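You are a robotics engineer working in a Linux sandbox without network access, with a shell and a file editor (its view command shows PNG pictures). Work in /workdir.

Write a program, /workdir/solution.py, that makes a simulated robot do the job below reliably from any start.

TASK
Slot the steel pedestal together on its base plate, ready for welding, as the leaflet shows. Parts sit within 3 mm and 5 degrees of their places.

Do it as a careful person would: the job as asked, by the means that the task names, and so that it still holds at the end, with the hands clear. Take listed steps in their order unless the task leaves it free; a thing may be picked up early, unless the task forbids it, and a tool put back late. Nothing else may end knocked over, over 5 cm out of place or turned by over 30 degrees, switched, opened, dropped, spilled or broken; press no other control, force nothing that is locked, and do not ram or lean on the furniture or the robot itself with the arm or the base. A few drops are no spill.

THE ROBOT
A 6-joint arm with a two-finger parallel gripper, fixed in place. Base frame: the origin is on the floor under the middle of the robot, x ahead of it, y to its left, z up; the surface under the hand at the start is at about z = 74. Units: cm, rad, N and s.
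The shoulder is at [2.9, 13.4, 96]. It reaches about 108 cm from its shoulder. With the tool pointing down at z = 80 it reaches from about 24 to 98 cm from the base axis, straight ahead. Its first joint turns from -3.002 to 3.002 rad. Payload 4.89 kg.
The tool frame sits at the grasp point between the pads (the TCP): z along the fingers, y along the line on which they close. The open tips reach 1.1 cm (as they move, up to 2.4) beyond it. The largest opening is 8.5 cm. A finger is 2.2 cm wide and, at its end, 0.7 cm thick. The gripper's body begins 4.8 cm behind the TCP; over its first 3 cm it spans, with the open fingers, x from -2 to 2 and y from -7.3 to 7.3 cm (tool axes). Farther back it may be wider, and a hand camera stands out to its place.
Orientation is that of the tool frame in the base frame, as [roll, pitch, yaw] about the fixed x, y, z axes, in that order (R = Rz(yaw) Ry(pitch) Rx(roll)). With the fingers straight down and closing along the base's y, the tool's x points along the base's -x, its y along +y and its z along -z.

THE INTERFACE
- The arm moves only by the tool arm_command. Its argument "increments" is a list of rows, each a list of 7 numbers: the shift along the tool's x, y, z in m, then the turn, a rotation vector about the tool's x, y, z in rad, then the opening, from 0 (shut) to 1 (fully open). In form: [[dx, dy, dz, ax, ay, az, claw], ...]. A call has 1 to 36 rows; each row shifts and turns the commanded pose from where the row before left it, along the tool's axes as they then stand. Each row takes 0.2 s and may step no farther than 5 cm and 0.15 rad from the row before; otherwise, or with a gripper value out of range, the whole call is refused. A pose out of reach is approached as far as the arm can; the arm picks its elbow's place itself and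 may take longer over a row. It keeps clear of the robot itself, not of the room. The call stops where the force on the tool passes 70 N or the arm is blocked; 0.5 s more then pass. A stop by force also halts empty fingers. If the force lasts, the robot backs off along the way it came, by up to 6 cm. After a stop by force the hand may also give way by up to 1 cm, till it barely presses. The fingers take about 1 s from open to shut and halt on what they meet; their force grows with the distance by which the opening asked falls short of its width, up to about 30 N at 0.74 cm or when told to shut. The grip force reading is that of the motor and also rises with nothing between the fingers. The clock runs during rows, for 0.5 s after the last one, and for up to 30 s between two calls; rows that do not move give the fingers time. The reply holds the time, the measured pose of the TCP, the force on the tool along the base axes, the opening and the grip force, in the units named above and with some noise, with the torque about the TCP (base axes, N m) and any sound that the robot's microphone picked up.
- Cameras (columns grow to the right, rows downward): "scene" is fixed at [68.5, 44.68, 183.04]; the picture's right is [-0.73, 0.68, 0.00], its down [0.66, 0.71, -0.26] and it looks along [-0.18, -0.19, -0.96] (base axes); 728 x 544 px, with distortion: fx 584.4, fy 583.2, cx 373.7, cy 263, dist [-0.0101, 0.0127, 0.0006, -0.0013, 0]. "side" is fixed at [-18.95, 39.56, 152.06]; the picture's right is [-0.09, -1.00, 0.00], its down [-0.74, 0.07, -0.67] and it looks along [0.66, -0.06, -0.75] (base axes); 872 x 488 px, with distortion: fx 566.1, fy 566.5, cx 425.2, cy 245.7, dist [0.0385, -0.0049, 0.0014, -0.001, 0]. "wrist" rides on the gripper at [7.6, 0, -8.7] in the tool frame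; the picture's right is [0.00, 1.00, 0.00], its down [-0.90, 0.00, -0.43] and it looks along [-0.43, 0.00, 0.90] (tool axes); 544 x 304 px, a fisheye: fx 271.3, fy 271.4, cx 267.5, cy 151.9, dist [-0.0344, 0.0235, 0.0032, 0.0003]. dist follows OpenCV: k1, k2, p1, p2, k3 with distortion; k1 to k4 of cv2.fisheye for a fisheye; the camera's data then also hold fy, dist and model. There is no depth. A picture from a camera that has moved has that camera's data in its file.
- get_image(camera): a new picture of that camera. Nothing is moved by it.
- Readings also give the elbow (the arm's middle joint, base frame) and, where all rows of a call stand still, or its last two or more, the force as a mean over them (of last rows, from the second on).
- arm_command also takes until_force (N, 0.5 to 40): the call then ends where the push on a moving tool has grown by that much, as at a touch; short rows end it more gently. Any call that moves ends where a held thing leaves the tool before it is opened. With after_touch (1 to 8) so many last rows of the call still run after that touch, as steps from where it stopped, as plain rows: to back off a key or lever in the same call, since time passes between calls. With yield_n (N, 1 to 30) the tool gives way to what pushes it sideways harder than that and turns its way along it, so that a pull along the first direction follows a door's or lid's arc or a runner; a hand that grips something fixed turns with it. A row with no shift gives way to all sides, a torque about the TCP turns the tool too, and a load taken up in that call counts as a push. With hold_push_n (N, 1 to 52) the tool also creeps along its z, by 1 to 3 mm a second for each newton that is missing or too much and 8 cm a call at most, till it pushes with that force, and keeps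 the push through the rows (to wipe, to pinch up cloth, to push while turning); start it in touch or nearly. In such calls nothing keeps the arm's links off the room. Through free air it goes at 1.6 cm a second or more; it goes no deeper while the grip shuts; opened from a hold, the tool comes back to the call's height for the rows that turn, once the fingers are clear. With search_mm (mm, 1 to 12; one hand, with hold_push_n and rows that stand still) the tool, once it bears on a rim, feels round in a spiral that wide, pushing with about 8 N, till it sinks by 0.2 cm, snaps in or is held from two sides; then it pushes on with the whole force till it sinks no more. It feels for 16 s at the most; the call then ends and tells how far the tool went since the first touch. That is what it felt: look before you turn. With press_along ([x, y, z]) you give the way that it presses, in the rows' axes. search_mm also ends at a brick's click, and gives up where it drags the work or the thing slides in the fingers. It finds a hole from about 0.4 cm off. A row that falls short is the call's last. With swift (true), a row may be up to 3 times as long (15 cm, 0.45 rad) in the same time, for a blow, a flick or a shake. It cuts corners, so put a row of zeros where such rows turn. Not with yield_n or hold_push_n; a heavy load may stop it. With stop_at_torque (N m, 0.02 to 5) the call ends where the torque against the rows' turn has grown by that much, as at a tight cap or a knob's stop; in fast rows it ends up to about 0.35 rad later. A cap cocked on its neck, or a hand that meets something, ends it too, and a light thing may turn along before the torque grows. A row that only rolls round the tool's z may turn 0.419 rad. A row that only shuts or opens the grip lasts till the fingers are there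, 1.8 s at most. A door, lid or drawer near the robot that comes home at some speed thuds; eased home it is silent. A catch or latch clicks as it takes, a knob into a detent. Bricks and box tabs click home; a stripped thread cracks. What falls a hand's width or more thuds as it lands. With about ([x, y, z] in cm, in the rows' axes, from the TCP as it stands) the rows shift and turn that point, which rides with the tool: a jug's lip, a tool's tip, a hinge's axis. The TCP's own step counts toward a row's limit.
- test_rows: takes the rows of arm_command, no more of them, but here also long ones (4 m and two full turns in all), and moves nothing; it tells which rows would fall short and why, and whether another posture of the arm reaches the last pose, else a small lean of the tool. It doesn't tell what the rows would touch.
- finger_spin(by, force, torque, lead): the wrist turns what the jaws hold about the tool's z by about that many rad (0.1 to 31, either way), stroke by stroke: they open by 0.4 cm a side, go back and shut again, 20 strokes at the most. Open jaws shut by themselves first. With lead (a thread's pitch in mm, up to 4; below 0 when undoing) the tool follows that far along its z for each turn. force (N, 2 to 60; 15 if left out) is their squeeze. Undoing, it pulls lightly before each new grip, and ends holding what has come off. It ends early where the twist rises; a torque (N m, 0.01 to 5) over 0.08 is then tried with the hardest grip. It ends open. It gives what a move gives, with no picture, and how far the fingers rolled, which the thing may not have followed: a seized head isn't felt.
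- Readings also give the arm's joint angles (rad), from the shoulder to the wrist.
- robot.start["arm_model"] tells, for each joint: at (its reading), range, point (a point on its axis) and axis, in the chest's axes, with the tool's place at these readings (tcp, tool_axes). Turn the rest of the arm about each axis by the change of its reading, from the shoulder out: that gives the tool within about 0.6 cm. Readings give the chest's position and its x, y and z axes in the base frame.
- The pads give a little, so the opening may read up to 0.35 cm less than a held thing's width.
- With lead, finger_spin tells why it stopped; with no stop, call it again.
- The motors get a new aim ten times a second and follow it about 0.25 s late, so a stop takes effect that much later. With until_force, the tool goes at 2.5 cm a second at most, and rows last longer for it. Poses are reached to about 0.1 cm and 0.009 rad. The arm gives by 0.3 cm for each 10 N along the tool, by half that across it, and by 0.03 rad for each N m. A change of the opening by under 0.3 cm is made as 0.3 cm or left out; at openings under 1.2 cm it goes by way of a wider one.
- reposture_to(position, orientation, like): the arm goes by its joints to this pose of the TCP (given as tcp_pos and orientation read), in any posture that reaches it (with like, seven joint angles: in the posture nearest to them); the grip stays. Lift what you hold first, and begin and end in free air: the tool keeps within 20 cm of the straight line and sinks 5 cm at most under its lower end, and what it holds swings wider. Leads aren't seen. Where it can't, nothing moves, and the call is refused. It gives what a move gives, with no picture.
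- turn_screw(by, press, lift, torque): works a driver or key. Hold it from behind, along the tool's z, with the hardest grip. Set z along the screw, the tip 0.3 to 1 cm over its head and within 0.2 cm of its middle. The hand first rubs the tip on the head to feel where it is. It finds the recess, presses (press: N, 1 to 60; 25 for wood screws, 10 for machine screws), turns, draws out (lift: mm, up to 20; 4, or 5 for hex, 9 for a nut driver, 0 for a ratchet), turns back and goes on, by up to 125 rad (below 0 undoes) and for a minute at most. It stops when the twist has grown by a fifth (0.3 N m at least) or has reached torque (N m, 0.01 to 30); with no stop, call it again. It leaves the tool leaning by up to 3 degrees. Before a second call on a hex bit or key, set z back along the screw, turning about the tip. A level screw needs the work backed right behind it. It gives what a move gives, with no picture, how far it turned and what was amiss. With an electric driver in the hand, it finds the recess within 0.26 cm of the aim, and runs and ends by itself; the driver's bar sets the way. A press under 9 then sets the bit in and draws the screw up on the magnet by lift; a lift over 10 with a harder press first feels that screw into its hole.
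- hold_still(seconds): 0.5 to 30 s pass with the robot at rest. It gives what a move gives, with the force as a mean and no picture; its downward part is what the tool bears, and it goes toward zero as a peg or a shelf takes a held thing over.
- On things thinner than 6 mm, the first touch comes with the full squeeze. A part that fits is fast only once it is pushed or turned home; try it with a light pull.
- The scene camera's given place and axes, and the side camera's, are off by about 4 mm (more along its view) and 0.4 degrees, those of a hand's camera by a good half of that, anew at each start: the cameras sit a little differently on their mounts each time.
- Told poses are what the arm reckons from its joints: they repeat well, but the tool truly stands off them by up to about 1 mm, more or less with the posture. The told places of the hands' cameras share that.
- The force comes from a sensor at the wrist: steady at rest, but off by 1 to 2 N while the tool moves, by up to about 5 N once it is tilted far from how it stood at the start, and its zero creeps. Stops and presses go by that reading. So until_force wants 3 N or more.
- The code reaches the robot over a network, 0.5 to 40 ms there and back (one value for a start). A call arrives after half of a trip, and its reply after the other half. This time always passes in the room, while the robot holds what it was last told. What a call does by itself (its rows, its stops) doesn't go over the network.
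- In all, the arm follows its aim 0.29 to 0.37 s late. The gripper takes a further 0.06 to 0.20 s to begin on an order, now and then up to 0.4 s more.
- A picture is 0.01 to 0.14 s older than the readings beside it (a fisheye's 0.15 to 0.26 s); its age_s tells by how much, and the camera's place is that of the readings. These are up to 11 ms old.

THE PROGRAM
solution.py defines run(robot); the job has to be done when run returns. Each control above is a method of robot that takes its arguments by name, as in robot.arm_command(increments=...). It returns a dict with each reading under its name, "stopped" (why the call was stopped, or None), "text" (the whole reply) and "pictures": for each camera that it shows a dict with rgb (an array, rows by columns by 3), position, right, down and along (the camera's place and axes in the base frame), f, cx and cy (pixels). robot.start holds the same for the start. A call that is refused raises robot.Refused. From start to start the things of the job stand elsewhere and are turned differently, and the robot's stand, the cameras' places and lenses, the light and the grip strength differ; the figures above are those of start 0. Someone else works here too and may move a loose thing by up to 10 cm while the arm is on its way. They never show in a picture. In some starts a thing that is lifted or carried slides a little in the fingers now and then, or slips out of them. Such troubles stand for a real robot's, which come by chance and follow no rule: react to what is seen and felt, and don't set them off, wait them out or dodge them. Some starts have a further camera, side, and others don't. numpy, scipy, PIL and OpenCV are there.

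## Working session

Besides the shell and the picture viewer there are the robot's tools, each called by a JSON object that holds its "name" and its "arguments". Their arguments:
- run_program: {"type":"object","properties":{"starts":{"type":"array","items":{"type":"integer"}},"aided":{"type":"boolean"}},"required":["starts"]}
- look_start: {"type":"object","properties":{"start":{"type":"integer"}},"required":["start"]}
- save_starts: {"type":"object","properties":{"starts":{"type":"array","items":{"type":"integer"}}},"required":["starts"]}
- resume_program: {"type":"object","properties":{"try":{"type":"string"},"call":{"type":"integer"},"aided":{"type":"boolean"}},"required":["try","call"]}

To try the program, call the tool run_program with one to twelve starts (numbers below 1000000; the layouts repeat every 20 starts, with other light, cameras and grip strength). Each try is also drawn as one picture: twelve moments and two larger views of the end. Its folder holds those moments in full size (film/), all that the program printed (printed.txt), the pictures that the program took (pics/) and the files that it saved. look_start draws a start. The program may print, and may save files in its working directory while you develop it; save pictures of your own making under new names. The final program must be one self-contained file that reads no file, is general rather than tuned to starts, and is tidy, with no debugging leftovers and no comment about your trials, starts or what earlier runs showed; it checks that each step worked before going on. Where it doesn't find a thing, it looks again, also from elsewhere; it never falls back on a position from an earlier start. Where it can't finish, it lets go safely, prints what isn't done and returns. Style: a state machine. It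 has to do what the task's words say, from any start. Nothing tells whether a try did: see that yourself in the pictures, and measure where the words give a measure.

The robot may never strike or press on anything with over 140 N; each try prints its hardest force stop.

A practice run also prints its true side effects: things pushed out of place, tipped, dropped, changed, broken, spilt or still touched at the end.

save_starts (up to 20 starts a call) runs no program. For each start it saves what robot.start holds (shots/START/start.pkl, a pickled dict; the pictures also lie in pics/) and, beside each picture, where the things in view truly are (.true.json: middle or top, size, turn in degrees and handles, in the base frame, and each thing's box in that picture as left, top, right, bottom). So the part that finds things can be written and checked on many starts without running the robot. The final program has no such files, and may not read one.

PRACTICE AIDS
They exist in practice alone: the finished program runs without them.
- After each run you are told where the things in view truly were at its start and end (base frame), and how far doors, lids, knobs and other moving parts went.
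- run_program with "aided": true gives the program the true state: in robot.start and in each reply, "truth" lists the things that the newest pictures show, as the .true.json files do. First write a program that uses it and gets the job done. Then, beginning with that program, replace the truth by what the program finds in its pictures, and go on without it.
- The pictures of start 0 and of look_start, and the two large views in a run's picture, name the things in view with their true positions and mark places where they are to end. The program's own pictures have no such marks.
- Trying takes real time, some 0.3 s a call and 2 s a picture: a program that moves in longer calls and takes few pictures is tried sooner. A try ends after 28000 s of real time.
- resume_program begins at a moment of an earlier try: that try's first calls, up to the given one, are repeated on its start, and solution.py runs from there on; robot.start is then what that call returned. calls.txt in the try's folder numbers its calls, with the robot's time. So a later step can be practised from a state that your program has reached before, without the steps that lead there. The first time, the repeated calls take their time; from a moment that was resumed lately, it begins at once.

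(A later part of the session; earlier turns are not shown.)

```bash
cd /workdir && cat src/p5_plan.py
```

```text
# ---------------------------------------------------------------- room for the hand

LOAD_FLOOR, TRAVEL, HIGH = 3.2, 15.5, 36.0
ROOM, ELBOW_ROOM, RELEASE_GAP, SHOVE_GAP, APPROACH = 1.0, 7.0, 0.9, 0.3, 4.5
SCOOP_SLOPE, SCOOP_OPENING, SCOOP_DEPTH = np.radians(40), 1.9, 1.1
SPOTS = [(-28, -1.5, RACK_TOP), (-28, 4.5, RACK_TOP), (24.5, -0.5, RACK_TOP), (24.5, 4.5, RACK_TOP),
         (0, -14, 0), (0, 14, 0), (29.5, -11, 2.4)]


def hand_spheres(*openings):
    """Balls (x, y, z, radius) in the tool frame that cover the hand at these openings."""
    side = []
    for opening in openings:
        half, tip = opening / 2, finger_reach(opening)
        side += ([(x, half + 0.35, tip - 0.35, 0.35) for x in (-0.75, 0, 0.75)]
                 + [(x, half + 0.6, tip - z, 0.6) for x in (-0.5, 0.5) for z in (1.1, 1.8, 2.5, 3.2)]
                 + [(x, half + 1.9, tip - 5.3, 1.3) for x in (-0.7, 0.7)]
                 + [(0, y, z, 2.0) for y in (1.5, 4.1 + 0.28 * half) for z in (-6.3, -8.5)])
    body = ([(0, 0, z, 4.5) for z in (-10, -14, -18)]
            + [(0, 0, -24, 7.0), (8.2, 0, -10, 2.3), (5, 0, -12, 2.2), (-4.8, 0, -11.5, 3.0)])
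    return np.array(side + [(x, -y, z, radius) for x, y, z, radius in side] + body)


def hand_boxes(hand, opening):
    """What the wrist camera sees of the hand: its links and its fingers."""
    return [(hand @ pose_of(z=-5), np.array([2, 7.3, 3])), (hand, np.array([1.1, opening / 2 + 1.2, 2.4]))]


def part_spheres(kind, pose=np.eye(4)):
    """Balls that cover a part in that pose."""
    axes = [np.linspace(low + 0.2, high - 0.2, int((high - low) / 1.2 + 1.5)) for low, high in zip(kind.low, kind.high)]
    points = carried(pose, list(product(*axes)))
    return np.c_[points, np.full(len(points), 0.2)]


def clearance(poses, spheres, boxes):
    """For each pose, the least gap between the balls that ride on it and the boxes (pose, half sizes)."""
    centres = spheres[:, :3] @ poses[:, :3, :3].transpose(0, 2, 1) + poses[:, None, :3, 3]
    least = np.full(len(poses), np.inf)
    for pose, half in boxes:
        beyond = abs((centres - pose[:3, 3]) @ pose[:3, :3]) - half
        gaps = norm(np.maximum(beyond, 0), axis=-1) + np.minimum(beyond.max(-1), 0) - spheres[:, 3]
        least = np.minimum(least, gaps.min(-1))
    return least


def looking_at(point, heading, distance, lean=0.0):
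    """The hand's pose that has the point in the middle of the wrist picture."""
    return hand_at(*point, heading, lean) @ pose_of(*(-WRIST_VIEW * distance - WRIST_CAMERA))


def raised(part, angle):
    """The pose of a flat plate whose top edge has been raised by that angle, about its bottom edge."""
    hinge = pose_of(0, part.kind.low[1], part.kind.low[2])
    return part.pose @ hinge @ pose_of(roll=-angle) @ inv(hinge)


def scoop_poses(part, grip):
    """The hand with its fingers round a flat plate's top edge, and where it has lifted that edge."""
    pinch = shifted(grip.hand, z=-SCOOP_DEPTH - grip.tips[2, 3])
    under = pose_of(y=-0.2, roll=-SCOOP_SLOPE) @ pose_of(y=SCOOP_OPENING / 2 - 0.12)
    return part.pose @ under @ pinch, raised(part, SCOOP_SLOPE) @ pinch


def ledges(kind, shelves):
    """Flat poses on the shelves (boxes) in which a plate's top edge sticks out over their edge."""
    flat, poses = kind.resting(LYING), []
    flat = shifted(flat, y=-flat[1, 3] - (1.3 if kind is LUG else 1.5))
    for (shelf, half), quarter in product(shelves, range(4)):
        along, across = np.roll(half[:2], quarter)
        play = along - min(kind.high[0] + 0.5, 5.5)
        poses += [shelf @ pose_of(yaw=quarter * QUARTER) @ shifted(flat, offset, -across, half[2])
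                  for offset in np.linspace(-play, play, 7) if play > 0]
    return poses


@dataclass(eq=False)
class Plan:
    grip: Grip
    goal: Part
    means: str = "grasp"     # or "scoop", "shove", "drag"


class Planner:
    """Knows what stands where, and finds grips, places and ways that leave the hand room."""

    def __init__(self, arm):
        self.arm = arm
        self.leaflet = None
        self.base = np.eye(4)
        self.loose = [Part(kind, pose) for kind in ORDER for pose in kind.stores]
        self.empty = [Part(kind, pose) for kind in ORDER for pose in kind.seats]
        self.seated = []
        self.tried = []          # poses of the hand that are not worth taking again

    def move_base(self, base):
        for seat in self.empty + self.seated:
            seat.pose = base @ inv(self.base) @ seat.pose
        self.base = base

    def shelves(self):
        """The racks, and the top plate while it waits on its stand."""
        stand = Part(TOP_PLATE, TOP_PLATE.stores[0])
        return RACK_BOXES[:2] + [part.box for part in self.loose if part.kind is TOP_PLATE and part.sits_at(stand, 1)]

    def fixtures(self):
        return [BENCH_BOX, (self.base @ BASE_BOX[0], BASE_BOX[1]), *RACK_BOXES]

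    def obstacles(self, but=None):
        parts = [box for part in self.loose + self.seated if part is not but for box in part.boxes]
        return self.fixtures() + WALL_BOXES + leaflet_boxes(self.leaflet) + parts

    def known_above(self, level, but=None):
        return leaflet_boxes(self.leaflet) + [part.box for part in self.loose + self.seated
                                              if part is not but and part.middle[2] > level + 0.2]

    def clutter(self, level):
        """The boxes of the known things that would hide or mimic a part resting at that level."""
        racks = [box for rack in RACKS for box in rim_boxes(np.eye(4), *rack, RACK_TOP)]
        return self.known_above(level) + racks + rim_boxes(self.base, *BASE, BASE_TOP)

    def support(self, place):
        """The height of the bench, base plate or shelf at that place."""
        tops = [pose[2, 3] + half[2] for pose, half in self.fixtures() + self.shelves()
                if (abs(carried(inv(pose), place)[:2]) < half[:2]).all() and pose[2, 3] < place[2]]
        return max(tops, default=0)

    def is_new(self, part):
        """Whether a sighting neither is a known part nor runs through one."""
        points = part_spheres(part.kind, part.pose)[:, :3]
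        for other in self.loose + self.seated:
            pose, half = other.box
            apart = 0.4 if other.kind is not part.kind else 1.6 if part.kind in RINGS else 1.0
            inside = (abs(carried(inv(pose), points)) < half).all(1)
            if norm(part.middle - other.middle) < apart or inside.mean() > 0.35:
                return False
        return True

    def oddness(self, part):
        """How much less a sighting counts for leaning, or for not resting on what is under it."""
        upward, gap = abs(part.pose[2, :3]), abs(part.bottom - self.support(part.foot))
        return 0.1 * (0.15 < upward[1] < 0.99) + 0.03 * (upward.max() < 0.99) + 0.05 * (gap > 0.3)

    def rate(self, hands, spheres, part=None):
        """How well these poses suit the hand; minus infinity for those that it can't take."""
        arm, merits = self.arm, np.full(len(hands), -np.inf)
        lean = np.arccos(np.clip(-hands[:, 2, 2], -1, 1))
        which = np.flatnonzero((lean < 1.0) & arm.reaches(hands) & arm.reaches(shifted(hands, z=8)))
        hands = shifted(hands[which], z=0.2)
        room = clearance(hands, spheres, self.obstacles(part))
        ease = np.minimum(room, 2 * clearance(hands, spheres, leaflet_boxes(self.leaflet)) - 2.8).clip(max=0.8)
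        for tried in self.tried:
            ease -= np.exp(-norm((hands - tried)[:, :3, 3], axis=1)) * (1 + abs(hands[:, :3, 1] @ tried[:3, 1]))
        merits[which] = np.where(room > 0.12, ease - lean[which] - 0.1 * abs(arm.twist(hands)), -np.inf)
        return merits

    # ---- grips and goals

    def advance(self, part):
        """A plan that takes the part to its seat if it can be, else to a rest that is nearer to that."""
        kind, others = part.kind, [other.box for other in self.loose if other is not part]
        seats = [seat for seat in self.empty
                 if seat.kind is kind and clearance(seat.pose[None], part_spheres(kind), others)[0] > -0.1]
        picks, flat = self.picks(part, part), kind not in RINGS and part.rest == LYING and abs(part.pose[2, 1]) > 0.3
        plan = self.pair(part, picks, seats, part)
        if not plan and flat:
            edges = self.free(part, ledges(kind, self.shelves()), margin=1.0)
            plan = self.scoop(part, seats) or self.pair(part, picks, edges, part, partial(self.scoop_grip, but=part))
        elif not plan and part.rest != UPRIGHT:
            plan = self.pair(part, picks, self.spots(part, part.rest - QUARTER), part)
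        return plan

    def plan(self, part):
        """A plan that advances the part, or takes it to where that can be done, or at least into the open."""

        @cache
        def promising(spot):
            before, part.pose = part.pose, spot.pose
            onward, part.pose = self.advance(part), before
            return onward

        picks, spots = self.picks(part, part), self.spots(part, part.rest)
        plan = self.advance(part) or self.pair(part, picks, spots, part, promising)
        if plan or picks and any(norm(part.middle[:2] - spot[:2]) < 2 for spot in SPOTS):
            return plan
        return self.pair(part, picks, spots, part) or self.shove(part)

    def next_move(self, kind):
        """A part of that kind and its plan; if all are hemmed in, a ring beside them and a plan that sets it aside."""
        parts = [part for part in self.loose if part.kind is kind]
        for part in parts:
            if plan := self.plan(part):
                return part, plan

        def gap(other):
            return clearance(other.pose[None], part_spheres(other.kind), [part.box for part in parts])[0]

        for other in sorted(self.loose, key=gap):
            if other.kind in RINGS and other not in parts and gap(other) < 2 * ELBOW_ROOM:
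                spots = [spot for spot in self.spots(other, other.rest) if gap(spot) > max(ELBOW_ROOM, gap(other) + 5)]
                if plan := self.pair(other, self.picks(other, other), spots, other):
                    return other, plan
        if self.tried:    # what has failed before is all that is left
            self.tried = []
            return self.next_move(kind)
        return None, None

    def scoop(self, part, seats):
        """A plan to raise a flat plate by its overhanging top edge and take it to one of the seats."""
        grip = part.pose[2, 2] ** 2 < 0.02 and self.scoop_grip(part)
        plan = grip and self.pair(Part(part.kind, raised(part, QUARTER)), [(0, grip)], seats, part)
        return plan and replace(plan, means="scoop")

    def picks(self, part, but):
        """The grips for which there is room on the part, each with its merit."""
        picks, turns = [], part.kind.turns
        for wide in part.kind.grips:
            for grip in (wide, replace(wide, tight=True, cost=wide.cost + 1)):
                merits = self.rate(part.pose @ turns @ grip.hand, hand_spheres(grip.opening, grip.width), but)
                if merits.max() > -np.inf:
                    picks.append((merits.max() - grip.cost, replace(grip, tips=turns[merits.argmax()] @ grip.tips)))
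                    break
        return picks

    def free(self, part, poses, margin):
        """The part in those of the poses where it would keep that far from all but what it rests on."""
        goals, spheres = [Part(part.kind, pose) for pose in poses], part_spheres(part.kind)
        return [goal for goal in goals
                if clearance(shifted(goal.pose[None], z=0.2), spheres, self.obstacles(part))[0] > 0.1
                and clearance(goal.pose[None], spheres, self.known_above(goal.bottom, part))[0] > margin]

    def spots(self, part, rest, margin=2.0):
        """Places with room all round where the part could be put down that way."""
        poses = [pose_of(x, y, z, yaw) @ part.kind.resting(rest) for x, y, z in SPOTS
                 for yaw in np.radians((0, -45, 45, -90, 90) if rest == LYING else (0,))
                 if (z <= RACK_TOP or part.kind is TOP_PLATE) and np.hypot(*part.middle[:2] - (x, y)) > 2]
        return self.free(part, poses, margin)

    def settled(self, part, but):
        """The part as it comes to rest at its place: squarely, unless it has something to lean on."""
        level = part.squared()
        level = level.moved(z=part.bottom - level.bottom)
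        room = clearance(shifted(level.pose[None], z=0.2), part_spheres(part.kind), self.obstacles(but))[0]
        return level if room > 0 else part

    def shove(self, part):
        """A plan that takes a hemmed-in part to where it can be gripped, or else to where one more shove will do."""

        def best(shoves, worth):
            return max([(-np.inf, None)] + [(merit + worth(plan.goal), plan) for merit, plan in shoves],
                       key=lambda option: option[0])

        def gripped(goal):
            return max((merit for merit, _ in self.picks(goal, part)), default=-np.inf)

        shoves = self.shoves(part, part)
        return best(shoves, gripped)[1] or best(shoves, lambda goal: best(self.shoves(goal, part), gripped)[0])[1]

    def shoves(self, part, but):
        """The plans to push a part, or to drag it by its top, for which there is room, each with its merit."""
        points, shut = carried(part.pose, part.kind.edges[:, :3]), hand_spheres(0)
        yaw, top, shoves = np.arctan2(part.pose[1, 0], part.pose[0, 0]), 2 * part.middle[2] - part.squared().bottom, []
        square = QUARTER * np.round(yaw / QUARTER) - yaw    # along the gaps between the base plate and the racks
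        for quarter, skew, distance in product(range(4), (0, square, -0.4, 0.4, 0.8), (3, 5, 8, 12, 16)):
            track = pose_of(*part.middle[:2], 0, yaw + quarter * QUARTER + skew)
            shift = distance * track[:3, 0]
            goal = self.settled(part.moved(*shift), but)
            way = np.array([shifted(part.pose, *share * shift + (0, 0, 0.3)) for share in np.linspace(0, 1, 9)])
            room = clearance(way, part_spheres(part.kind), self.obstacles(but))
            graze = max(0, min(room[0], 0.2) - room.min())
            if graze > 0.25 or not on_bench(goal.middle, 6):
                continue
            local = carried(inv(track), points)
            local = local[abs(local[:, 1]) < 1.1]
            rear = local[local[:, 0] < local[:, 0].min() + 0.4].min(0)
            behind = [hand_at(rear[0] - SHOVE_GAP - 1.1, 0, rear[2], turn * QUARTER, lean)
                      for turn, lean in product(range(4), (0, -0.25, 0.25))]
            on_top = [hand_at(x, 0, top, turn * QUARTER / 2, lean) @ pose_of(-1.1 * np.sign(lean))
                      for x, turn, lean in product((-0.3, 0.6), range(8), (0, -0.3, 0.3, -0.6, 0.6))]
            tips = track @ np.array(behind + on_top)
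            hands = shifted(tips @ pose_of(z=-finger_reach(0)), z=0.3)
            merits = np.min([self.rate(shifted(hands, *share * shift), shut, but) for share in (0, 0.5, 1)], axis=0)
            merits -= np.repeat([0, 1.5, 2.5], [len(behind), len(on_top) // 2, len(on_top) // 2])
            drop = abs(self.support(goal.foot) - self.support(part.foot))
            if merits.max() > -np.inf:
                means = "shove" if merits.argmax() < len(behind) else "drag"
                shoves.append((merits.max() - distance / 20 - abs(skew) - drop / 2 - 8 * graze,
                               Plan(Grip(inv(part.pose) @ tips[merits.argmax()], 0), goal, means)))
        return shoves

    def pair(self, part, picks, goals, but, suits=bool):
        """The best plan that takes the part with one of the picks (merit, grip) to one of the goals that suits."""
        if not goals:
            return None
        turns, options = part.kind.turns, []
        poses = np.array([goal.pose @ turns for goal in goals]).reshape(-1, 4, 4)
        ways = norm(poses[:, :3, 3] - part.pose[:3, 3], axis=1)
        for merit, grip in picks:
            hands = poses @ grip.hand
            roll = abs(self.arm.twist(hands) - self.arm.twist(part.pose @ grip.hand))
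            merits = self.rate(hands, hand_spheres(grip.width + RELEASE_GAP, grip.width), but)
            merits += merit - ways / 200 - 0.15 * roll
            for goal, row in zip(goals, merits.reshape(len(goals), -1)):
                if row.max() > -np.inf:
                    options.append((row.max(), grip, goal, goal.pose @ turns[row.argmax()]))
        for _, grip, goal, pose in sorted(options, key=lambda option: -option[0]):
            if suits(goal) and self.arm.can_visit(part.pose @ grip.hand, pose @ grip.hand):
                goal.pose = pose
                return Plan(grip, goal)
        return None

    def scoop_grip(self, part, but=None):
        """The pinch with which a finger gets under the top edge of this flat plate, or None."""
        for turn in part.kind.turns:
            grip = replace(part.kind.grips[0], tips=turn @ part.kind.grips[0].tips)
            under, lifted = scoop_poses(part, grip)
            hands = np.array([under @ pose_of(z=-4), under, lifted, raised(part, QUARTER) @ grip.hand])
            merits = self.rate(hands, hand_spheres(SCOOP_OPENING), but or part)
            hand = part.pose @ grip.hand
            fresh = all(norm((hand - tried)[:3, 3]) > 4 or hand[:3, 2] @ tried[:3, 2] < 0.8 for tried in self.tried)
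            if fresh and merits.min() > -np.inf and self.arm.can_visit(*hands):
                return grip
        return None

    # ---- views and ways

    def viewpoint(self, point, side, distance):
        """A free pose from which the wrist camera looks at the point, as nearly as wished.

        The side is an angle from the robot's side, or from the back where the pedestal would hide the point.
        """
        hidden = self.seated and abs(point[0]) < 9.5 and 2 < point[1] < 9 and point[2] < 3
        heading = side - QUARTER if hidden else side + QUARTER
        options = list(product((0, -0.3, 0.3, -0.7, 0.7), (0, 0.25, 0.5, 0.75), (0, 4, 9, 15)))
        hands = np.array([looking_at(point, heading + turn, distance + back, lean) for turn, lean, back in options])
        spheres = hand_spheres(FULL_OPENING)
        spheres[:, 3] += 1.5
        merits = self.rate(hands, spheres) - [abs(turn) + back / 12 for turn, _, back in options]
        return hands[merits.argmax()] if merits.max() > -np.inf else None

    def way_out(self, part):
        """The first shift of a part that is picked up: upward, and out from under the seated top plate."""
        spheres, roofs = part_spheres(part.kind), [seat.box for seat in self.seated if seat.kind is TOP_PLATE]

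        def room(shift):
            return clearance(np.array([shifted(part.pose, *shift[:2], z) for z in range(2, 7)]), spheres, roofs).min()

        shifts = [(0, 0, 2), (0, -1.5, 1), (0, 1.5, 1), (-1.5, 0, 1), (1.5, 0, 1)]
        return max(shifts, key=lambda shift: min(room(shift), ROOM))

    def route(self, goal, least, part=None, held=None):
        """Poses that lead up, across and down to a goal. A load is kept low and is led round the pedestal."""
        arm, start = self.arm, self.arm.aim
        spheres, boxes = hand_spheres(arm.opening), self.obstacles(part if held is not None else None)
        if held is not None:
            spheres = np.vstack([spheres, part_spheres(part.kind, held)])
            boxes.append(block(0, 0, 400, 400, LOAD_FLOOR))
        samples = arm.turning(start, goal, np.linspace(0, 1, 9))
        angle = sum(norm(turn_between(a, b)) for a, b in zip(samples, samples[1:]))

        def lack(poses):
            return np.maximum(ROOM - clearance(poses, spheres, boxes), 0.6 * ROOM * ~arm.reaches(poses))

        def over(pose):
            heights = pose[2, 3] + np.arange(0, 20, 0.5)
            costs = 50 * lack(np.array([at_height(pose, z) for z in heights])) + abs(heights - least)
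            return heights[costs.argmin()]

        def along(corners, step):
            """Poses along a line of corners (x, y, z, share of the turn)."""
            points = []
            for a, b in zip(corners, corners[1:]):
                count = int(np.ceil(max(norm((b - a)[:3]) / step, (b - a)[3] * angle / 0.13)))
                points += list(np.linspace(a, b, count + 1)[1:])
            points = np.array(points or corners[-1:])
            poses = arm.turning(start, goal, points[:, 3])
            poses[:, :3, 3] = points[:, :3]
            return poses

        def length(corners):
            return norm(np.diff(corners[:, :3], axis=0), axis=1) @ (corners[1:, 2] + corners[:-1, 2]) ** 2

        (x0, y0, z0), (x1, y1, z1) = start[:3, 3], goal[:3, 3]
        near = max(0.0, 1 - 11 / (np.hypot(x1 - x0, y1 - y0) + 1e-6))
        ways = [[], [(x0 + near * (x1 - x0), y0 + near * (y1 - y0), near)]]
        for lane in (-12, 2, 12):
            ways += [[(x0, lane, 0)], [(x1, lane, 1)], [(x0, lane, 0), (x1, lane, 1)]]
        first, last, routes = over(start), over(goal), []
        for level, way in product(min(first, last) + np.arange(0, 20, 2.0), ways):
            corners = [(x0, y0, z, 0) for z in (z0, first, max(first, level))] + [(x, y, level, s) for x, y, s in way]
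            x, y, z, share = corners[-1]
            corners += [(x, y, max(last, z), share)] + [(x1, y1, z, 1) for z in (max(last, level), last, z1)]
            routes.append(np.array(corners))
        best = (ROOM, None)
        for route in sorted(routes, key=length):
            best = min(best, (lack(along(route[1:-1], 1.5)).max(), route), key=lambda option: option[0])
            if best[0] == 0:
                break
        if best[1] is None:
            raise Trouble("there is no free way")
        return along(best[1], 3.0)
```

```bash
cd /workdir && ls runs | tail -15 && cat lg.py off2.py sm.py && python3 sm.py 050_start159 | cut -c1-170 | sed -n 1,140p
```

```text
048_start155
048_start156
049_start155
050_start157
050_start158
050_start159
050_start160
050_start161
050_start162
050_start163
050_start164
050_start165
050_start166
050_start167
050_start168
import pickle,json,glob,sys,os
exec(''.join(open(f).read() for f in sorted(glob.glob(os.environ.get('SRC','/workdir/src')+'/p[1-9]_*.py'))))
np.set_printoptions(precision=3,suppress=True,linewidth=170)
def rawpic(path):
    d=json.load(open(path[:-4]+'.json')); d['rgb']=cv2.imread(path)[:,:,::-1]; return Picture(d)
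def runlog(name):
    d=f'/workdir/runs/{name}'; L=pickle.load(open(d+'/log.pkl','rb'))
    files=sorted(f for f in glob.glob(d+'/pics/*.png') if not os.path.basename(f).startswith('000')); files.sort(key=lambda f:int(os.path.basename(f).split('_')[0]))
    files=files[len(files)-len(L):]
    for e,f in zip(L,files): e['file']=f
    return L
def pic(e):
    p=rawpic(e['file']); return p.posed(inv(e['frame'])@p.pose@(e['mount'] if e['cam']=='wrist' else np.eye(4)))
def dots(p,P,col=(255,0,0),im=None,r=1,s=1,g=.75):
    if im is None: im=cv2.resize((255*(p.rgb/255)**g).astype('u1'),None,fx=s,fy=s,interpolation=cv2.INTER_CUBIC)
    for q in p.project(P):
        cv2.circle(im,tuple(int((x+.5)*s) for x in np.clip(q,-1e4,1e4)),r,col,-1)
    return im
def sheet(ims,cols,out,scale=1):
    ims=[cv2.resize(i,None,fx=scale,fy=scale,interpolation=cv2.INTER_AREA if scale<1 else cv2.INTER_CUBIC) for i in ims]
    H=max(i.shape[0] for i in ims);W=max(i.shape[1] for i in ims)
    ims=[np.pad(i,((0,H-i.shape[0]),(0,W-i.shape[1]),(0,0))) for i in ims]
    while len(ims)%cols: ims.append(ims[0]*0)
    cv2.imwrite(out,np.vstack([np.hstack(ims[i:i+cols]) for i in range(0,len(ims),cols)])[:,:,::-1])
def label(im,t): cv2.putText(im,str(t),(3,14),0,.5,(255,255,0),1); return im
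def ypr(P): return np.degrees(Rotation.from_matrix(P[:3,:3]).as_euler('xyz'))[::-1]
exec(open('lg.py').read())
class R:
    start=dict(tcp_pos=[50,20,100],orientation=[3.14,0,3.14],width=8.5,pictures={})
def world(run,n):
    s=[s for s in pickle.load(open(f'runs/{run}/snaps.pkl','rb')) if s['n']<=n][-1]
    A=Arm(R); A.frame=np.array(s['frame']); A.can_visit=lambda *a:True
    W=Planner(A); pl=lambda ps:[Part(ORDER[k],np.array(p)) for k,p in ps]
    W.leaflet,W.base=np.array(s['leaflet']),np.array(s['base']); W.loose,W.empty,W.seated=pl(s['loose']),pl(s['empty']),pl(s['seated'])
    return W
def show(plan,part): return plan and (plan.means,'lean',np.degrees(np.arccos(-(part.pose@plan.grip.hand)[2,2])).round(),plan.grip.width,plan.goal.middle,ypr(plan.goal.pose))
import sys,re,glob
for run in [r.split('/')[1] for a in sys.argv[1:] for r in sorted(glob.glob(f'runs/{a}*' if '_' not in a else f'runs/{a}'))]:
    L=open(f'runs/{run}/full.txt').read().split('\n'); line=[]
    for l in L:
        m=re.match(r'\s+PROBE (.*) (True|False) off (\[.*\]) touches (\d+) slide (\S+)',l)
        if m: o=eval(m[3]); line.append(f"{m[1].split()[1][0]}{m[4]}"+(f"(sl{m[5]})" if abs(float(m[5]))>.15 else '')+(f"[{o[0]},{o[1]}]" if int(m[4])>2 else '')+('' if m[2]=='True' else 'FAIL'))
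    print('#####',run,' '.join(line),'| scans',sum(l.startswith('== scan') for l in L),'exam',sum(l.startswith('== examine') for l in L),'base',[l.strip()[10:] for l in L if 'move_base' in l][-1:], 'maxF',max([sum(x*x for x in eval(m[1]))**.5 for l in L for m in [re.search(r' F (\[.*?\])',l)] if m]+[0]).__round__(1),L[-2][L[-2].find('left'):][:60])
    tr=False; prev=''
    for i,l in enumerate(L):
        o=None
        if l.startswith(('trouble','CRASH','NOTE','== put_aside')) or 'test_rows' in l or 'limit' in l:
            tr=True
            if 'in row 1: the held' not in l: o=l[:90]
        elif tr and l.startswith('     find ') and ', None, ' not in l:
            m=re.search(r"'(\w+ \w+) (\[.*?\]) ypr (\[.*?\])', '(?:TRUE-exp (\[.*?\]).*tilt (\d+))?",l); o=f"  found {m[1]} {m[2]} {m[3]} err {m[4]} tilt {m[5]}"
        elif tr and l.startswith('     plan'):
            m=re.search(r"\('(scoop|shove|drag|)', 'pick', '\[.*?\] lean (\d+).*?'w', (?:np.float64\()?([\d.]+).*'to', '\w+ \w+ (\[.*?\]) ypr \[.*?, .*?, (.*?)\]",l); o=f"  plan {m[1]} lean {m[2]} w {m[3]} to {m[4]} roll {m[5]}" if m else '  NO PLAN'
        elif l.startswith('== inspect'): tr=False
        if o and o!=prev: print(f'  {i+1}',o); prev=o
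##### 050_start159 w1 w1 r1 r1 | scans 37 exam 24 base [] maxF 2.0 left ['cross rib', 'end plate', 'end plate', 'top plate', 'w
  172 NOTE injected drop of cross rib at row 18/25
  180   found cross rib [-5.6, 11.18, 3.03] [91.1, 6.1, 0.2] err [0.06, 0.13, 0.05] tilt 6
  181   plan  lean 6 w 0.4 to [-5.5, -0.0, 3.5] roll 0.0
  188 NOTE injected drop of cross rib at row 5/11
  355 NOTE search aborted
```

```bash
cd /workdir && cat src/dev.py x_drop.py x_cfg.py x_pat.py; cat src/p1_base.py
```

```text
# ======== development hooks (not part of the program)
import time as _time, io as _io
_buf = _io.StringIO(); _print = print
def print(*a): _print(*a, file=_buf)
_J = {}
def _r(a, n=2): return np.round(np.array(a, float), n).tolist()
def _ypr(P): return _r(np.degrees(Rotation.from_matrix(P[:3, :3]).as_euler("xyz"))[::-1], 1)
def _desc(p): return p and f"{p.kind.name} {_r(p.middle)} ypr {_ypr(p.pose)}"
def _hand(P): return f"{_r(P[:3, 3], 1)} lean {np.degrees(np.arccos(np.clip(-P[2, 2], -1, 1))):.0f} twist {np.degrees(_J['job'].arm.twist(P)):.0f}"
def _wrap(name, show, cls=None):
    f = getattr(cls, name) if cls else globals()[name]
    def g(*a, **k):
        r = f(*a, **k); s = show(r, a)
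        if s is not None: print("    ", name, s)
        return r
    if cls: setattr(cls, name, g)
    else: globals()[name] = g
_wrap("fit_edges", lambda r, a: (_r(r[0], 3), round(float(r[1]), 2)) if _J["state"] in ("calibrate", "approach", "carry", "inspect", "review") else None)
_wrap("find_fixture", lambda r, a: (_r(r[0][:3, 3]), _ypr(r[0]), round(float(r[1]), 2)))
_wrap("find_leaflet", lambda r, a: (_r(r[0][:3, 3]), _ypr(r[0]), round(float(r[1]), 2)))
_wrap("sightings", lambda r, a: (a[1].name, [(round(float(s), 2), _r(p.middle[:2], 0), round(p.rest, 1)) for s, p in r[:5]]) if _J["state"] == "scan" else None)
_wrap("find", lambda r, a: (a[1].name, _r(a[2], 1), _desc(r), _true(r or Part(a[1], pose_of(*a[2])))), Job)
_wrap("plan", lambda r, a: (_desc(a[1]), r and (r.means if r.means != "grasp" else "", "pick", _hand(a[1].pose @ r.grip.hand), "w", r.grip.width, "tips", _r(r.grip.tips[:3, 3]), "to", _desc(r.goal), _hand(r.goal.pose @ r.grip.hand))), Planner)
_wrap("move_base", lambda r, a: (_r(a[1][:2, 3]), _ypr(a[1])[0]), Planner)
_wrap("find_bias", lambda r, a: _r(a[0].bias, 3), Arm)
def _true(part):
    J = _J["job"]; T = _J.get("truth")
    c = [(carried(inv(J.arm.frame), t["centre"]), t) for t in T or [] if part.kind.name in t["name"]]
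    if not c: return ""
    q, t = min(c, key=lambda c: norm(c[0] - part.middle))
    return f"TRUE-exp {_r(q - part.middle)} at {_r(q)} yaw {t['yaw']} tilt {t['tilt']}"
class _Spy:
    def __init__(s, r): s._r = r; s.n = 0; s.log = []; s.touches = 0; s.snaps = []
    def __getattr__(s, k):
        v = getattr(s._r, k)
        if k in ("start", "Refused") or not callable(v): return v
        def f(**kw):
            pass
            o = _J["inject"](s, v, kw) if k == "arm_command" and "inject" in _J else v(**kw)
            s.n += 1; J = _J.get("job")
            if k == "test_rows":
                if o.get("would fall short"): print("     test_rows:", str(o["would fall short"])[:200])
            elif k == "get_image" and J:
                A = J.arm; p = J.part or (J.plan and J.plan.goal if _J["state"] == "inspect" else None); _J["truth"] = o.get("truth")
                s.log.append(dict(n=s.n, cam=kw["camera"], frame=A.frame.copy(), mount=A.mount.copy(), tcp=A.pose, held=None if J.held is None else J.held.copy(), state=_J.get("state"),
                                  kind=p and p.kind.name, part=p and p.pose.copy(), truth=o.get("truth"), width=A.width, leaflet=J.world.leaflet))
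                msg = _true(Part(p.kind, A.pose @ J.held) if J.held is not None else p) if p else ""
                print(f"   [{s.n}] pic {kw['camera']} tcp {_r(A.pose[:3, 3])} {msg}")
            elif J and (o.get("stopped") or "until_force" in kw or norm(o["contact_force"][:2]) > 5 or _J["state"] in ("scoop", "release", "shove")):
                P = inv(J.arm.frame) @ pose_of(*(o["tcp_pos"] + J.arm.bias), *o["orientation"][::-1])
                print(f"   [{s.n}] t={o['clock']} {kw.get('until_force', '')} at {_r(P[:3, 3])} F {o['contact_force']} M {o['moment']} w {o['width']} | {str(o['stopped']).split(';')[0].replace('stopped in row','r').replace('the force on the tool changed by as much as was asked','F')}")
            return o
        return f
class _Abort(Exception): pass
def _state(name):
    f = getattr(Job, name)
    def g(self):
        _J["state"] = name
        _J["looks"] = _J.get("looks", 0) + 1 if name in ("scan", "examine", "choose") else 0
        if _J["looks"] > 2 * _J.get("patience", 1e9) and self.tries["recover"]: print("NOTE search aborted"); raise _Abort
        if name == "choose": self.arm.robot.snaps.append(_snap(self))
        else: print(f"== {name} {self.part.kind.name if self.part else ''} call {self.arm.robot.n} t={self.arm.reading.get('clock')} w={self.arm.width}" + (f" lead {self.lead.promise:.2f} {_r(self.lead.place, 1)}" if name in ("scan", "examine") else ""))
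        return f(self)
    setattr(Job, name, g)
for _n in "survey calibrate choose scan examine approach shove scoop grasp carry insert put_aside set_down release inspect review recover finish".split():
    if hasattr(Job, _n): _state(_n)
_fh = Job.feel_home; _td = Job.touch_down
def _tdc(s, *a): s.arm.robot.touches += 1; return _td(s, *a)
Job.touch_down = _tdc
def _pr(s, hand, beside, depth):
    n = s.arm.robot.touches; r = _fh(s, hand, beside, depth)
    print("     PROBE", s.part.kind.name, r, "off", _r((s.arm.pose - hand)[:3, 3]), "touches", s.arm.robot.touches - n - 1, "slide", round((s.arm.pose - hand)[2, 3], 2)); return r
Job.feel_home = _pr
def _snap(J):
    A, W = J.arm, J.world; pl = lambda ps: [(ORDER.index(p.kind), p.pose.tolist()) for p in ps]
    return dict(n=A.robot.n, frame=A.frame.tolist(), mount=A.mount.tolist(), bias=A.bias.tolist(), leaflet=W.leaflet.tolist(), base=W.base.tolist(), loose=pl(W.loose), empty=pl(W.empty), seated=pl(W.seated), opening=float(A.opening),
                leads=[(float(l.promise), l.place.tolist(), l.kind and ORDER.index(l.kind), float(l.side)) for l in J.leads])
def _restore(J, S):
    A, W = J.arm, J.world; pl = lambda ps: [Part(ORDER[k], np.array(p)) for k, p in ps]
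    A.frame, A.mount, A.bias, W.leaflet, W.base = (np.array(S[k]) for k in ("frame", "mount", "bias", "leaflet", "base"))
    W.loose, W.empty, W.seated = pl(S["loose"]), pl(S["empty"]), pl(S["seated"]); A.aim = A.pose; A.opening = S["opening"]
    J.leads = [Lead(p, np.array(q), None if k is None else ORDER[k], h) for p, q, k, h in S["leads"]]
    J.calibrated = True; J.survey = J.choose; A.robot.n = S["n"]
def run(robot):
    import pickle, traceback
    spy = _Spy(robot); job = _J["job"] = Job(spy); t = _time.time(); _J["state"] = ""
    try:
        if "resume" in _J: _restore(job, _J["resume"])
        if "setup" in _J: _J["setup"](job)
        job.run()
    except _Abort: pass
    except Exception: print("CRASH", traceback.format_exc())
    print("END real", round(_time.time() - t), "s; calls", spy.n, "pics", len(spy.log), "left", [s.kind.name for s in job.world.empty])
    pickle.dump(spy.log, open("log.pkl", "wb")); pickle.dump(spy.snaps, open("snaps.pkl", "wb"))
    open("full.txt", "w").write(_buf.getvalue())
    _print("\n".join(l[:130] for l in _buf.getvalue().split("\n") if l.startswith(("END", "CRASH", "Trace", "  File", "NOTE search")) or "Error" in l)[-500:])

_DROP = dict(p=0.35, most=5, kinds=None, seed=0)
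def _setup(job):
    st = job.arm.robot.start
    rng = np.random.default_rng([_DROP["seed"], int(abs(np.asarray(st["pictures"]["wrist"]["rgb"], float).sum())) % 100000] if st.get("pictures") and "wrist" in st["pictures"] else _DROP["seed"])
    seen, done = set(), []
    def inject(spy, call, kw):
        rows = kw["increments"]
        if _J["state"] == "carry" and job.held is not None and len(rows) > 4 and job.plan.goal in job.world.empty and id(job.plan) not in seen:
            seen.add(id(job.plan)); done.append(job.plan)
            k = job.part.kind
            if sum(d == 1 for d in done if isinstance(d, int)) < _DROP["most"] and (not _DROP["kinds"] or k.name in _DROP["kinds"]) and rng.random() < _DROP["p"]:
                done.append(1); n = int(rng.integers(1, len(rows) - 1))
                w = min(1.0, (job.arm.width + 1.0) / 8.5)
                o = call(increments=(rows[:n] + [r[:6] + [w] for r in rows[n:n + 2]])[:33] + [[0.0] * 6 + [w]] * 3); spy.n += 1
                o = call(increments=[[0.0] * 7] * 2)
                print(f"NOTE injected drop of {k.name} at row {n}/{len(rows)}")
                o = dict(o); o["stopped"] = "stopped in row 1: the held thing left the tool"
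                return o
        return call(**kw)
    _J["inject"] = inject
_J["setup"] = _setup
_DROP.update(p=0.25, most=3, seed=11); _J["patience"]=45
_J["patience"]=60
"""Slots the steel pedestal together on its base plate, in the leaflet's order.

Lengths are in cm. Poses are 4 x 4 matrices in the work frame: its origin lies on the bench under
the middle of the base plate, x runs along the plate, y away from the robot and z up. A part's own
frame sits in the middle of its top face, with x along its length.
"""
import copy
from collections import Counter
from dataclasses import dataclass, replace
from functools import cache, partial
from itertools import product

import cv2
import numpy as np
from numpy.linalg import inv, norm
from scipy.ndimage import map_coordinates, maximum_filter
from scipy.spatial.transform import Rotation

QUARTER = np.pi / 2


# ---------------------------------------------------------------- poses

def pose_of(x=0.0, y=0.0, z=0.0, yaw=0.0, pitch=0.0, roll=0.0):
    pose = np.eye(4)
    pose[:3, :3] = Rotation.from_euler("xyz", [roll, pitch, yaw]).as_matrix()
    pose[:3, 3] = x, y, z
    return pose


def hand_at(x, y, z, heading, lean=0.0):
    """Fingers down, the wrist camera looking toward heading, the tips leaning that way by lean."""
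    return pose_of(x, y, z, heading, np.pi - lean)


def shifted(pose, x=0.0, y=0.0, z=0.0):
    moved = np.array(pose)
    moved[..., :3, 3] += x, y, z
    return moved


def at_height(pose, z):
    return shifted(pose, z=z - pose[2, 3])


def carried(pose, points):
    return np.asarray(points, float) @ pose[:3, :3].T + pose[:3, 3]


def turn_between(a, b):
    return Rotation.from_matrix(a[:3, :3].T @ b[:3, :3]).as_rotvec()


def poses_between(a, b, step, turn=0.14):
    """Evenly spaced poses from just after a up to b."""
    shift, spin = b[:3, 3] - a[:3, 3], turn_between(a, b)
    count = int(np.ceil(max(1, norm(shift) / step, norm(spin) / turn)))
    poses = []
    for share in np.arange(1, count + 1) / count:
        pose = shifted(a, *shift * share)
        pose[:3, :3] = a[:3, :3] @ Rotation.from_rotvec(spin * share).as_matrix()
        poses.append(pose)
    return poses


def grid(xs, ys, z):
    x, y = np.meshgrid(xs, ys)
    return np.stack([x, y, np.full(x.shape, z)], -1)


# ---------------------------------------------------------------- pictures

def bright_metal(rgb):
    """High on the steel and brass parts, low on the bench and the racks."""
    return np.maximum(1.25 * rgb[..., 0] - 0.25 * rgb[..., 2], 0)


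def brass(rgb):
    """High on the yellow bosses, low on anything grey, however it glares."""
    return np.maximum(rgb[..., 0] - rgb[..., 2] + 30, 0)


def dull_steel(rgb):
    """High on the base plate, low on the green bench and in dark openings."""
    return rgb[..., 0] - 0.4 * rgb[..., 1]


def bench(rgb):
    """1 on the green bench, 0 on anything else."""
    excess = (rgb[..., 1] - np.maximum(rgb[..., 0], rgb[..., 2])) / (rgb[..., 1] + 20)
    return np.clip((excess - 0.04) / 0.08, 0, 1)


def not_bench(rgb):
    return 100 * (1 - bench(rgb))


def paper(rgb):
    """1 on what is light and has little colour, 0 on anything else."""
    level = rgb.min(-1) / np.percentile(rgb.mean(-1), 90)
    return np.clip((level - 0.4) / 0.2, 0, 1) * (1 - bench(rgb))


class Picture:
    """A picture with its camera's lens and pose."""

    def __init__(self, data):
        self.rgb = np.asarray(data["rgb"], np.float32)
        self.focal = np.array([data["f"], data.get("fy", data["f"])])
        self.centre = np.array([data["cx"], data["cy"]])
        self.lens = np.array(data.get("dist", np.zeros(5)), float)
        self.fisheye = data.get("model") == "fisheye"
        self.pose = pose_of(*data["position"])
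        axes = np.array([data["right"], data["down"], data["along"]]).T
        self.pose[:3, :3] = Rotation.from_matrix(axes).as_matrix()

    @property
    def eye(self):
        return self.pose[:3, 3]

    def posed(self, pose):
        other = copy.copy(self)
        other.pose = pose
        return other

    def project(self, points):
        q = (np.asarray(points, float) - self.eye) @ self.pose[:3, :3]
        k = self.lens
        if self.fisheye:
            side = norm(q[..., :2], axis=-1) + 1e-9
            angle = np.minimum(np.arctan2(side, q[..., 2]), 1.5)
            bent = angle * np.polyval([*k[::-1], 1], angle ** 2)
            flat = q[..., :2] * (bent / side)[..., None]
        else:
            x, y = (np.clip(q[..., i] / np.maximum(q[..., 2], 1e-3), -1.3, 1.3) for i in (0, 1))
            r = x * x + y * y
            gain = 1 + r * (k[0] + r * (k[1] + r * k[4]))
            flat = np.stack([x * gain + 2 * k[2] * x * y + k[3] * (r + 2 * x * x),
                             y * gain + 2 * k[3] * x * y + k[2] * (r + 2 * y * y)], -1)
        return flat * self.focal + self.centre

    def sample(self, image, points, outside=np.nan):
        """The image's values at a two-dimensional array of points."""
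        pixels = self.project(points).astype(np.float32)
        return cv2.remap(image.astype(np.float32), pixels, None, cv2.INTER_LINEAR, borderValue=outside)

    def covered(self, boxes):
        """An image that is 1 where these boxes (pose, half sizes) show."""
        image = np.zeros(self.rgb.shape[:2], np.uint8)
        lattice = np.array(list(product(np.linspace(-1, 1, 5), repeat=3)))
        for pose, half in boxes:
            pixels = self.project(carried(pose, lattice * (half + 0.1)))
            cv2.fillConvexPoly(image, cv2.convexHull(np.rint(pixels).astype(np.int32)), 1)
        return image


# ---------------------------------------------------------------- outlines
# An outline is an array of rows: a point on an edge, the normal of the face that ends there and
# the normal of the face beyond.

def side_normals(corners):
    sides = np.roll(corners, -1, 0) - corners
    return sides[:, ::-1] * [1, -1] / norm(sides, axis=1, keepdims=True)


def polygon(corners, spacing=0.45):
    """A level face whose corners run anticlockwise, or a hole in one if they run clockwise."""
    corners, rows = np.array(corners, float), []
    for a, b, normal in zip(corners, np.roll(corners, -1, 0), side_normals(corners)):
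        count = int(np.ceil(norm(b - a) / spacing))
        rows += [(*(a + (b - a) * (i + 0.5) / count), 0, 0, 0, 1, *normal, 0) for i in range(count)]
    return np.array(rows)


def rectangle(x, y, length, width):
    return [(x + a * length / 2, y + b * width / 2) for a, b in ((-1, -1), (1, -1), (1, 1), (-1, 1))]


def slot(x, y, length, width):
    return polygon(rectangle(x, y, length, width)[::-1], 0.35)


def circle(x, y, radius, hole=False):
    angles = np.linspace(0, 2 * np.pi, 4 * int(2 + 4 * radius), endpoint=False)
    c, s, o, side = np.cos(angles), np.sin(angles), 0 * angles, -1 if hole else 1
    return np.c_[x + radius * c, y + radius * s, o, o, o, o + 1, side * c, side * s, o]


def placed(pose, outline):
    turn = pose[:3, :3].T
    return np.c_[carried(pose, outline[:, :3]), outline[:, 3:6] @ turn, outline[:, 6:] @ turn]


def underside(outline, depth):
    return outline * [1, 1, 1, 1, 1, -1, 1, 1, 1] - np.eye(9)[2] * depth


def both_ways(*outlines):
    edges = np.vstack(outlines)
    return np.vstack([edges, edges[:, [0, 1, 2, 6, 7, 8, 3, 4, 5]]])


def slab(corners, thickness, holes=()):
    """All the edges of a level plate."""
    face, normals = np.vstack([polygon(corners), *holes]), side_normals(np.array(corners, float))
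    uprights = [(*corner, -thickness / 2, *before, 0, *after, 0)
                for corner, before, after in zip(corners, np.roll(normals, 1, 0), normals)]
    return both_ways(face, underside(face, thickness), uprights)


def edge_frames(picture, outline):
    """Where the outline's points fall in the picture, and the unit normals off the face there."""
    points = outline[:, :3]
    pixels = picture.project(points)
    along = picture.project(points + 0.01 * np.cross(outline[:, 3:6], outline[:, 6:])) - pixels
    outward = picture.project(points + 0.01 * outline[:, 6:]) - pixels
    normals = along[:, ::-1] * [-1, 1] / (norm(along, axis=1, keepdims=True) + 1e-12)
    return pixels, normals * np.sign((normals * outward).sum(1, keepdims=True))


def find_edges(picture, outline, image, reach):
    """Looks up to reach pixels across each point of the outline for a step down off the face."""
    pixels, normals = edge_frames(picture, outline)
    offsets = np.arange(-reach - 1, reach + 1.01, 0.25)
    spots = pixels[:, None] + normals[:, None] * offsets[None, :, None]
    smooth = cv2.GaussianBlur(image, (0, 0), max(0.5, reach / 5))
    profile = map_coordinates(smooth, [spots[..., 1], spots[..., 0]], order=3, mode="nearest")
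    steps, offsets = profile[:, :-4] - profile[:, 4:], offsets[2:-2]
    peaks = steps * (steps == maximum_filter(steps, (1, 3))) * np.exp(-0.5 * (offsets / reach) ** 2)
    rows, best = np.arange(len(steps)), peaks[:, 1:-1].argmax(1) + 1
    before, peak, after = (steps[rows, best + i] for i in (-1, 0, 1))
    offset = offsets[best] + 0.125 * np.clip((before - after) / (before - 2 * peak + after - 1e-9), -2, 2)
    inside = ((pixels > 3) & (pixels < np.array(image.shape[::-1]) - 4)).all(1)
    found = inside & (peaks[rows, best] > 0) & (peak > 4 / max(1, reach / 4))
    return pixels + normals * offset[:, None], normals, found, inside


def fit_edges(views, guess, spread, channel, reaches):
    """Fits numbers to pictures: views(numbers) pairs each picture with the outline it should show.

    Gives the numbers and the share of the outline's points in view that lie on an edge.
    """
    guess, spread = np.array(guess, float), np.maximum(spread, 1e-5)
    numbers, images = guess.copy(), [channel(picture.rgb) for picture, _ in views(guess)]

    def misses(values):
        return np.concatenate([((picture.project(outline[:, :3]) - spots) * normals).sum(1)[found]
                               for (picture, outline), (spots, normals, found, _) in zip(views(values), edges)])

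    for reach in reaches:
        edges = [find_edges(*view, image, reach) for view, image in zip(views(numbers), images)]
        for _ in range(4):
            miss = misses(numbers)
            slopes = np.stack([(misses(numbers + step) - miss) / 1e-5 for step in np.eye(len(guess)) * 1e-5], 1)
            weighted = slopes.T / (1 + (miss / max(0.3, reach / 4)) ** 2)
            numbers -= np.linalg.solve(weighted @ slopes + np.diag(spread ** -2),
                                       weighted @ miss + (numbers - guess) / spread ** 2)
    return numbers, (abs(misses(numbers)) < 1).sum() / max(1, sum(inside.sum() for *_, inside in edges))


def match_outline(picture, channel, outline, place, radius, turn, boxes=()):
    """Slides and turns an outline over what a picture shows round a place, leaving out the boxes.

    Gives the best fits as pairs of a score (1 at most) and the pose that takes the outline there.
    """
    cell, height = 0.15, outline[:, 2].mean()
    sight = np.array([*place[:2], height]) - picture.eye
    shear = np.outer(height - outline[:, 2], sight[:2] / sight[2])
    extent = norm(outline[:, :2], axis=1).max()
    half = int((extent + abs(shear).max()) / cell) + 2
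    span = np.arange(-int(radius / cell) - half, int(radius / cell) + half + 1) * cell
    ground = grid(place[0] + span, place[1] + span, height)
    flat = cv2.GaussianBlur(picture.sample(np.log(channel(picture.rgb) + 30), ground), (0, 0), 0.9)
    slopes = np.nan_to_num(np.gradient(flat)[::-1]) * (1 - picture.sample(picture.covered(boxes), ground, 1))
    slopes /= norm(slopes, axis=0) + 0.04
    yaws = np.linspace(0, turn, int(turn * extent / 0.3) + 1, endpoint=False)
    scores = []
    for yaw in yaws:
        turned = placed(pose_of(yaw=yaw), outline)
        columns, rows = np.rint((turned[:, :2] + shear) / cell).astype(int).T + half
        kernels = np.zeros((2 * half + 1, 2 * half + 1, 2), np.float32)
        np.add.at(kernels, (rows, columns), -turned[:, 6:8] / norm(turned[:, 6:8], axis=1).sum())
        scores.append(sum(cv2.matchTemplate(slopes[i], kernels[..., i], cv2.TM_CCORR) for i in (0, 1)))
    best, which = np.max(scores, 0), np.argmax(scores, 0)
    peaks = np.argwhere((best > 0.15) & (best == maximum_filter(best, 9)))
    fits = [(best[i, j], pose_of(*ground[i + half, j + half, :2], yaw=yaws[which[i, j]])) for i, j in peaks]
    return sorted(fits, key=lambda fit: -fit[0])[:8]
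```

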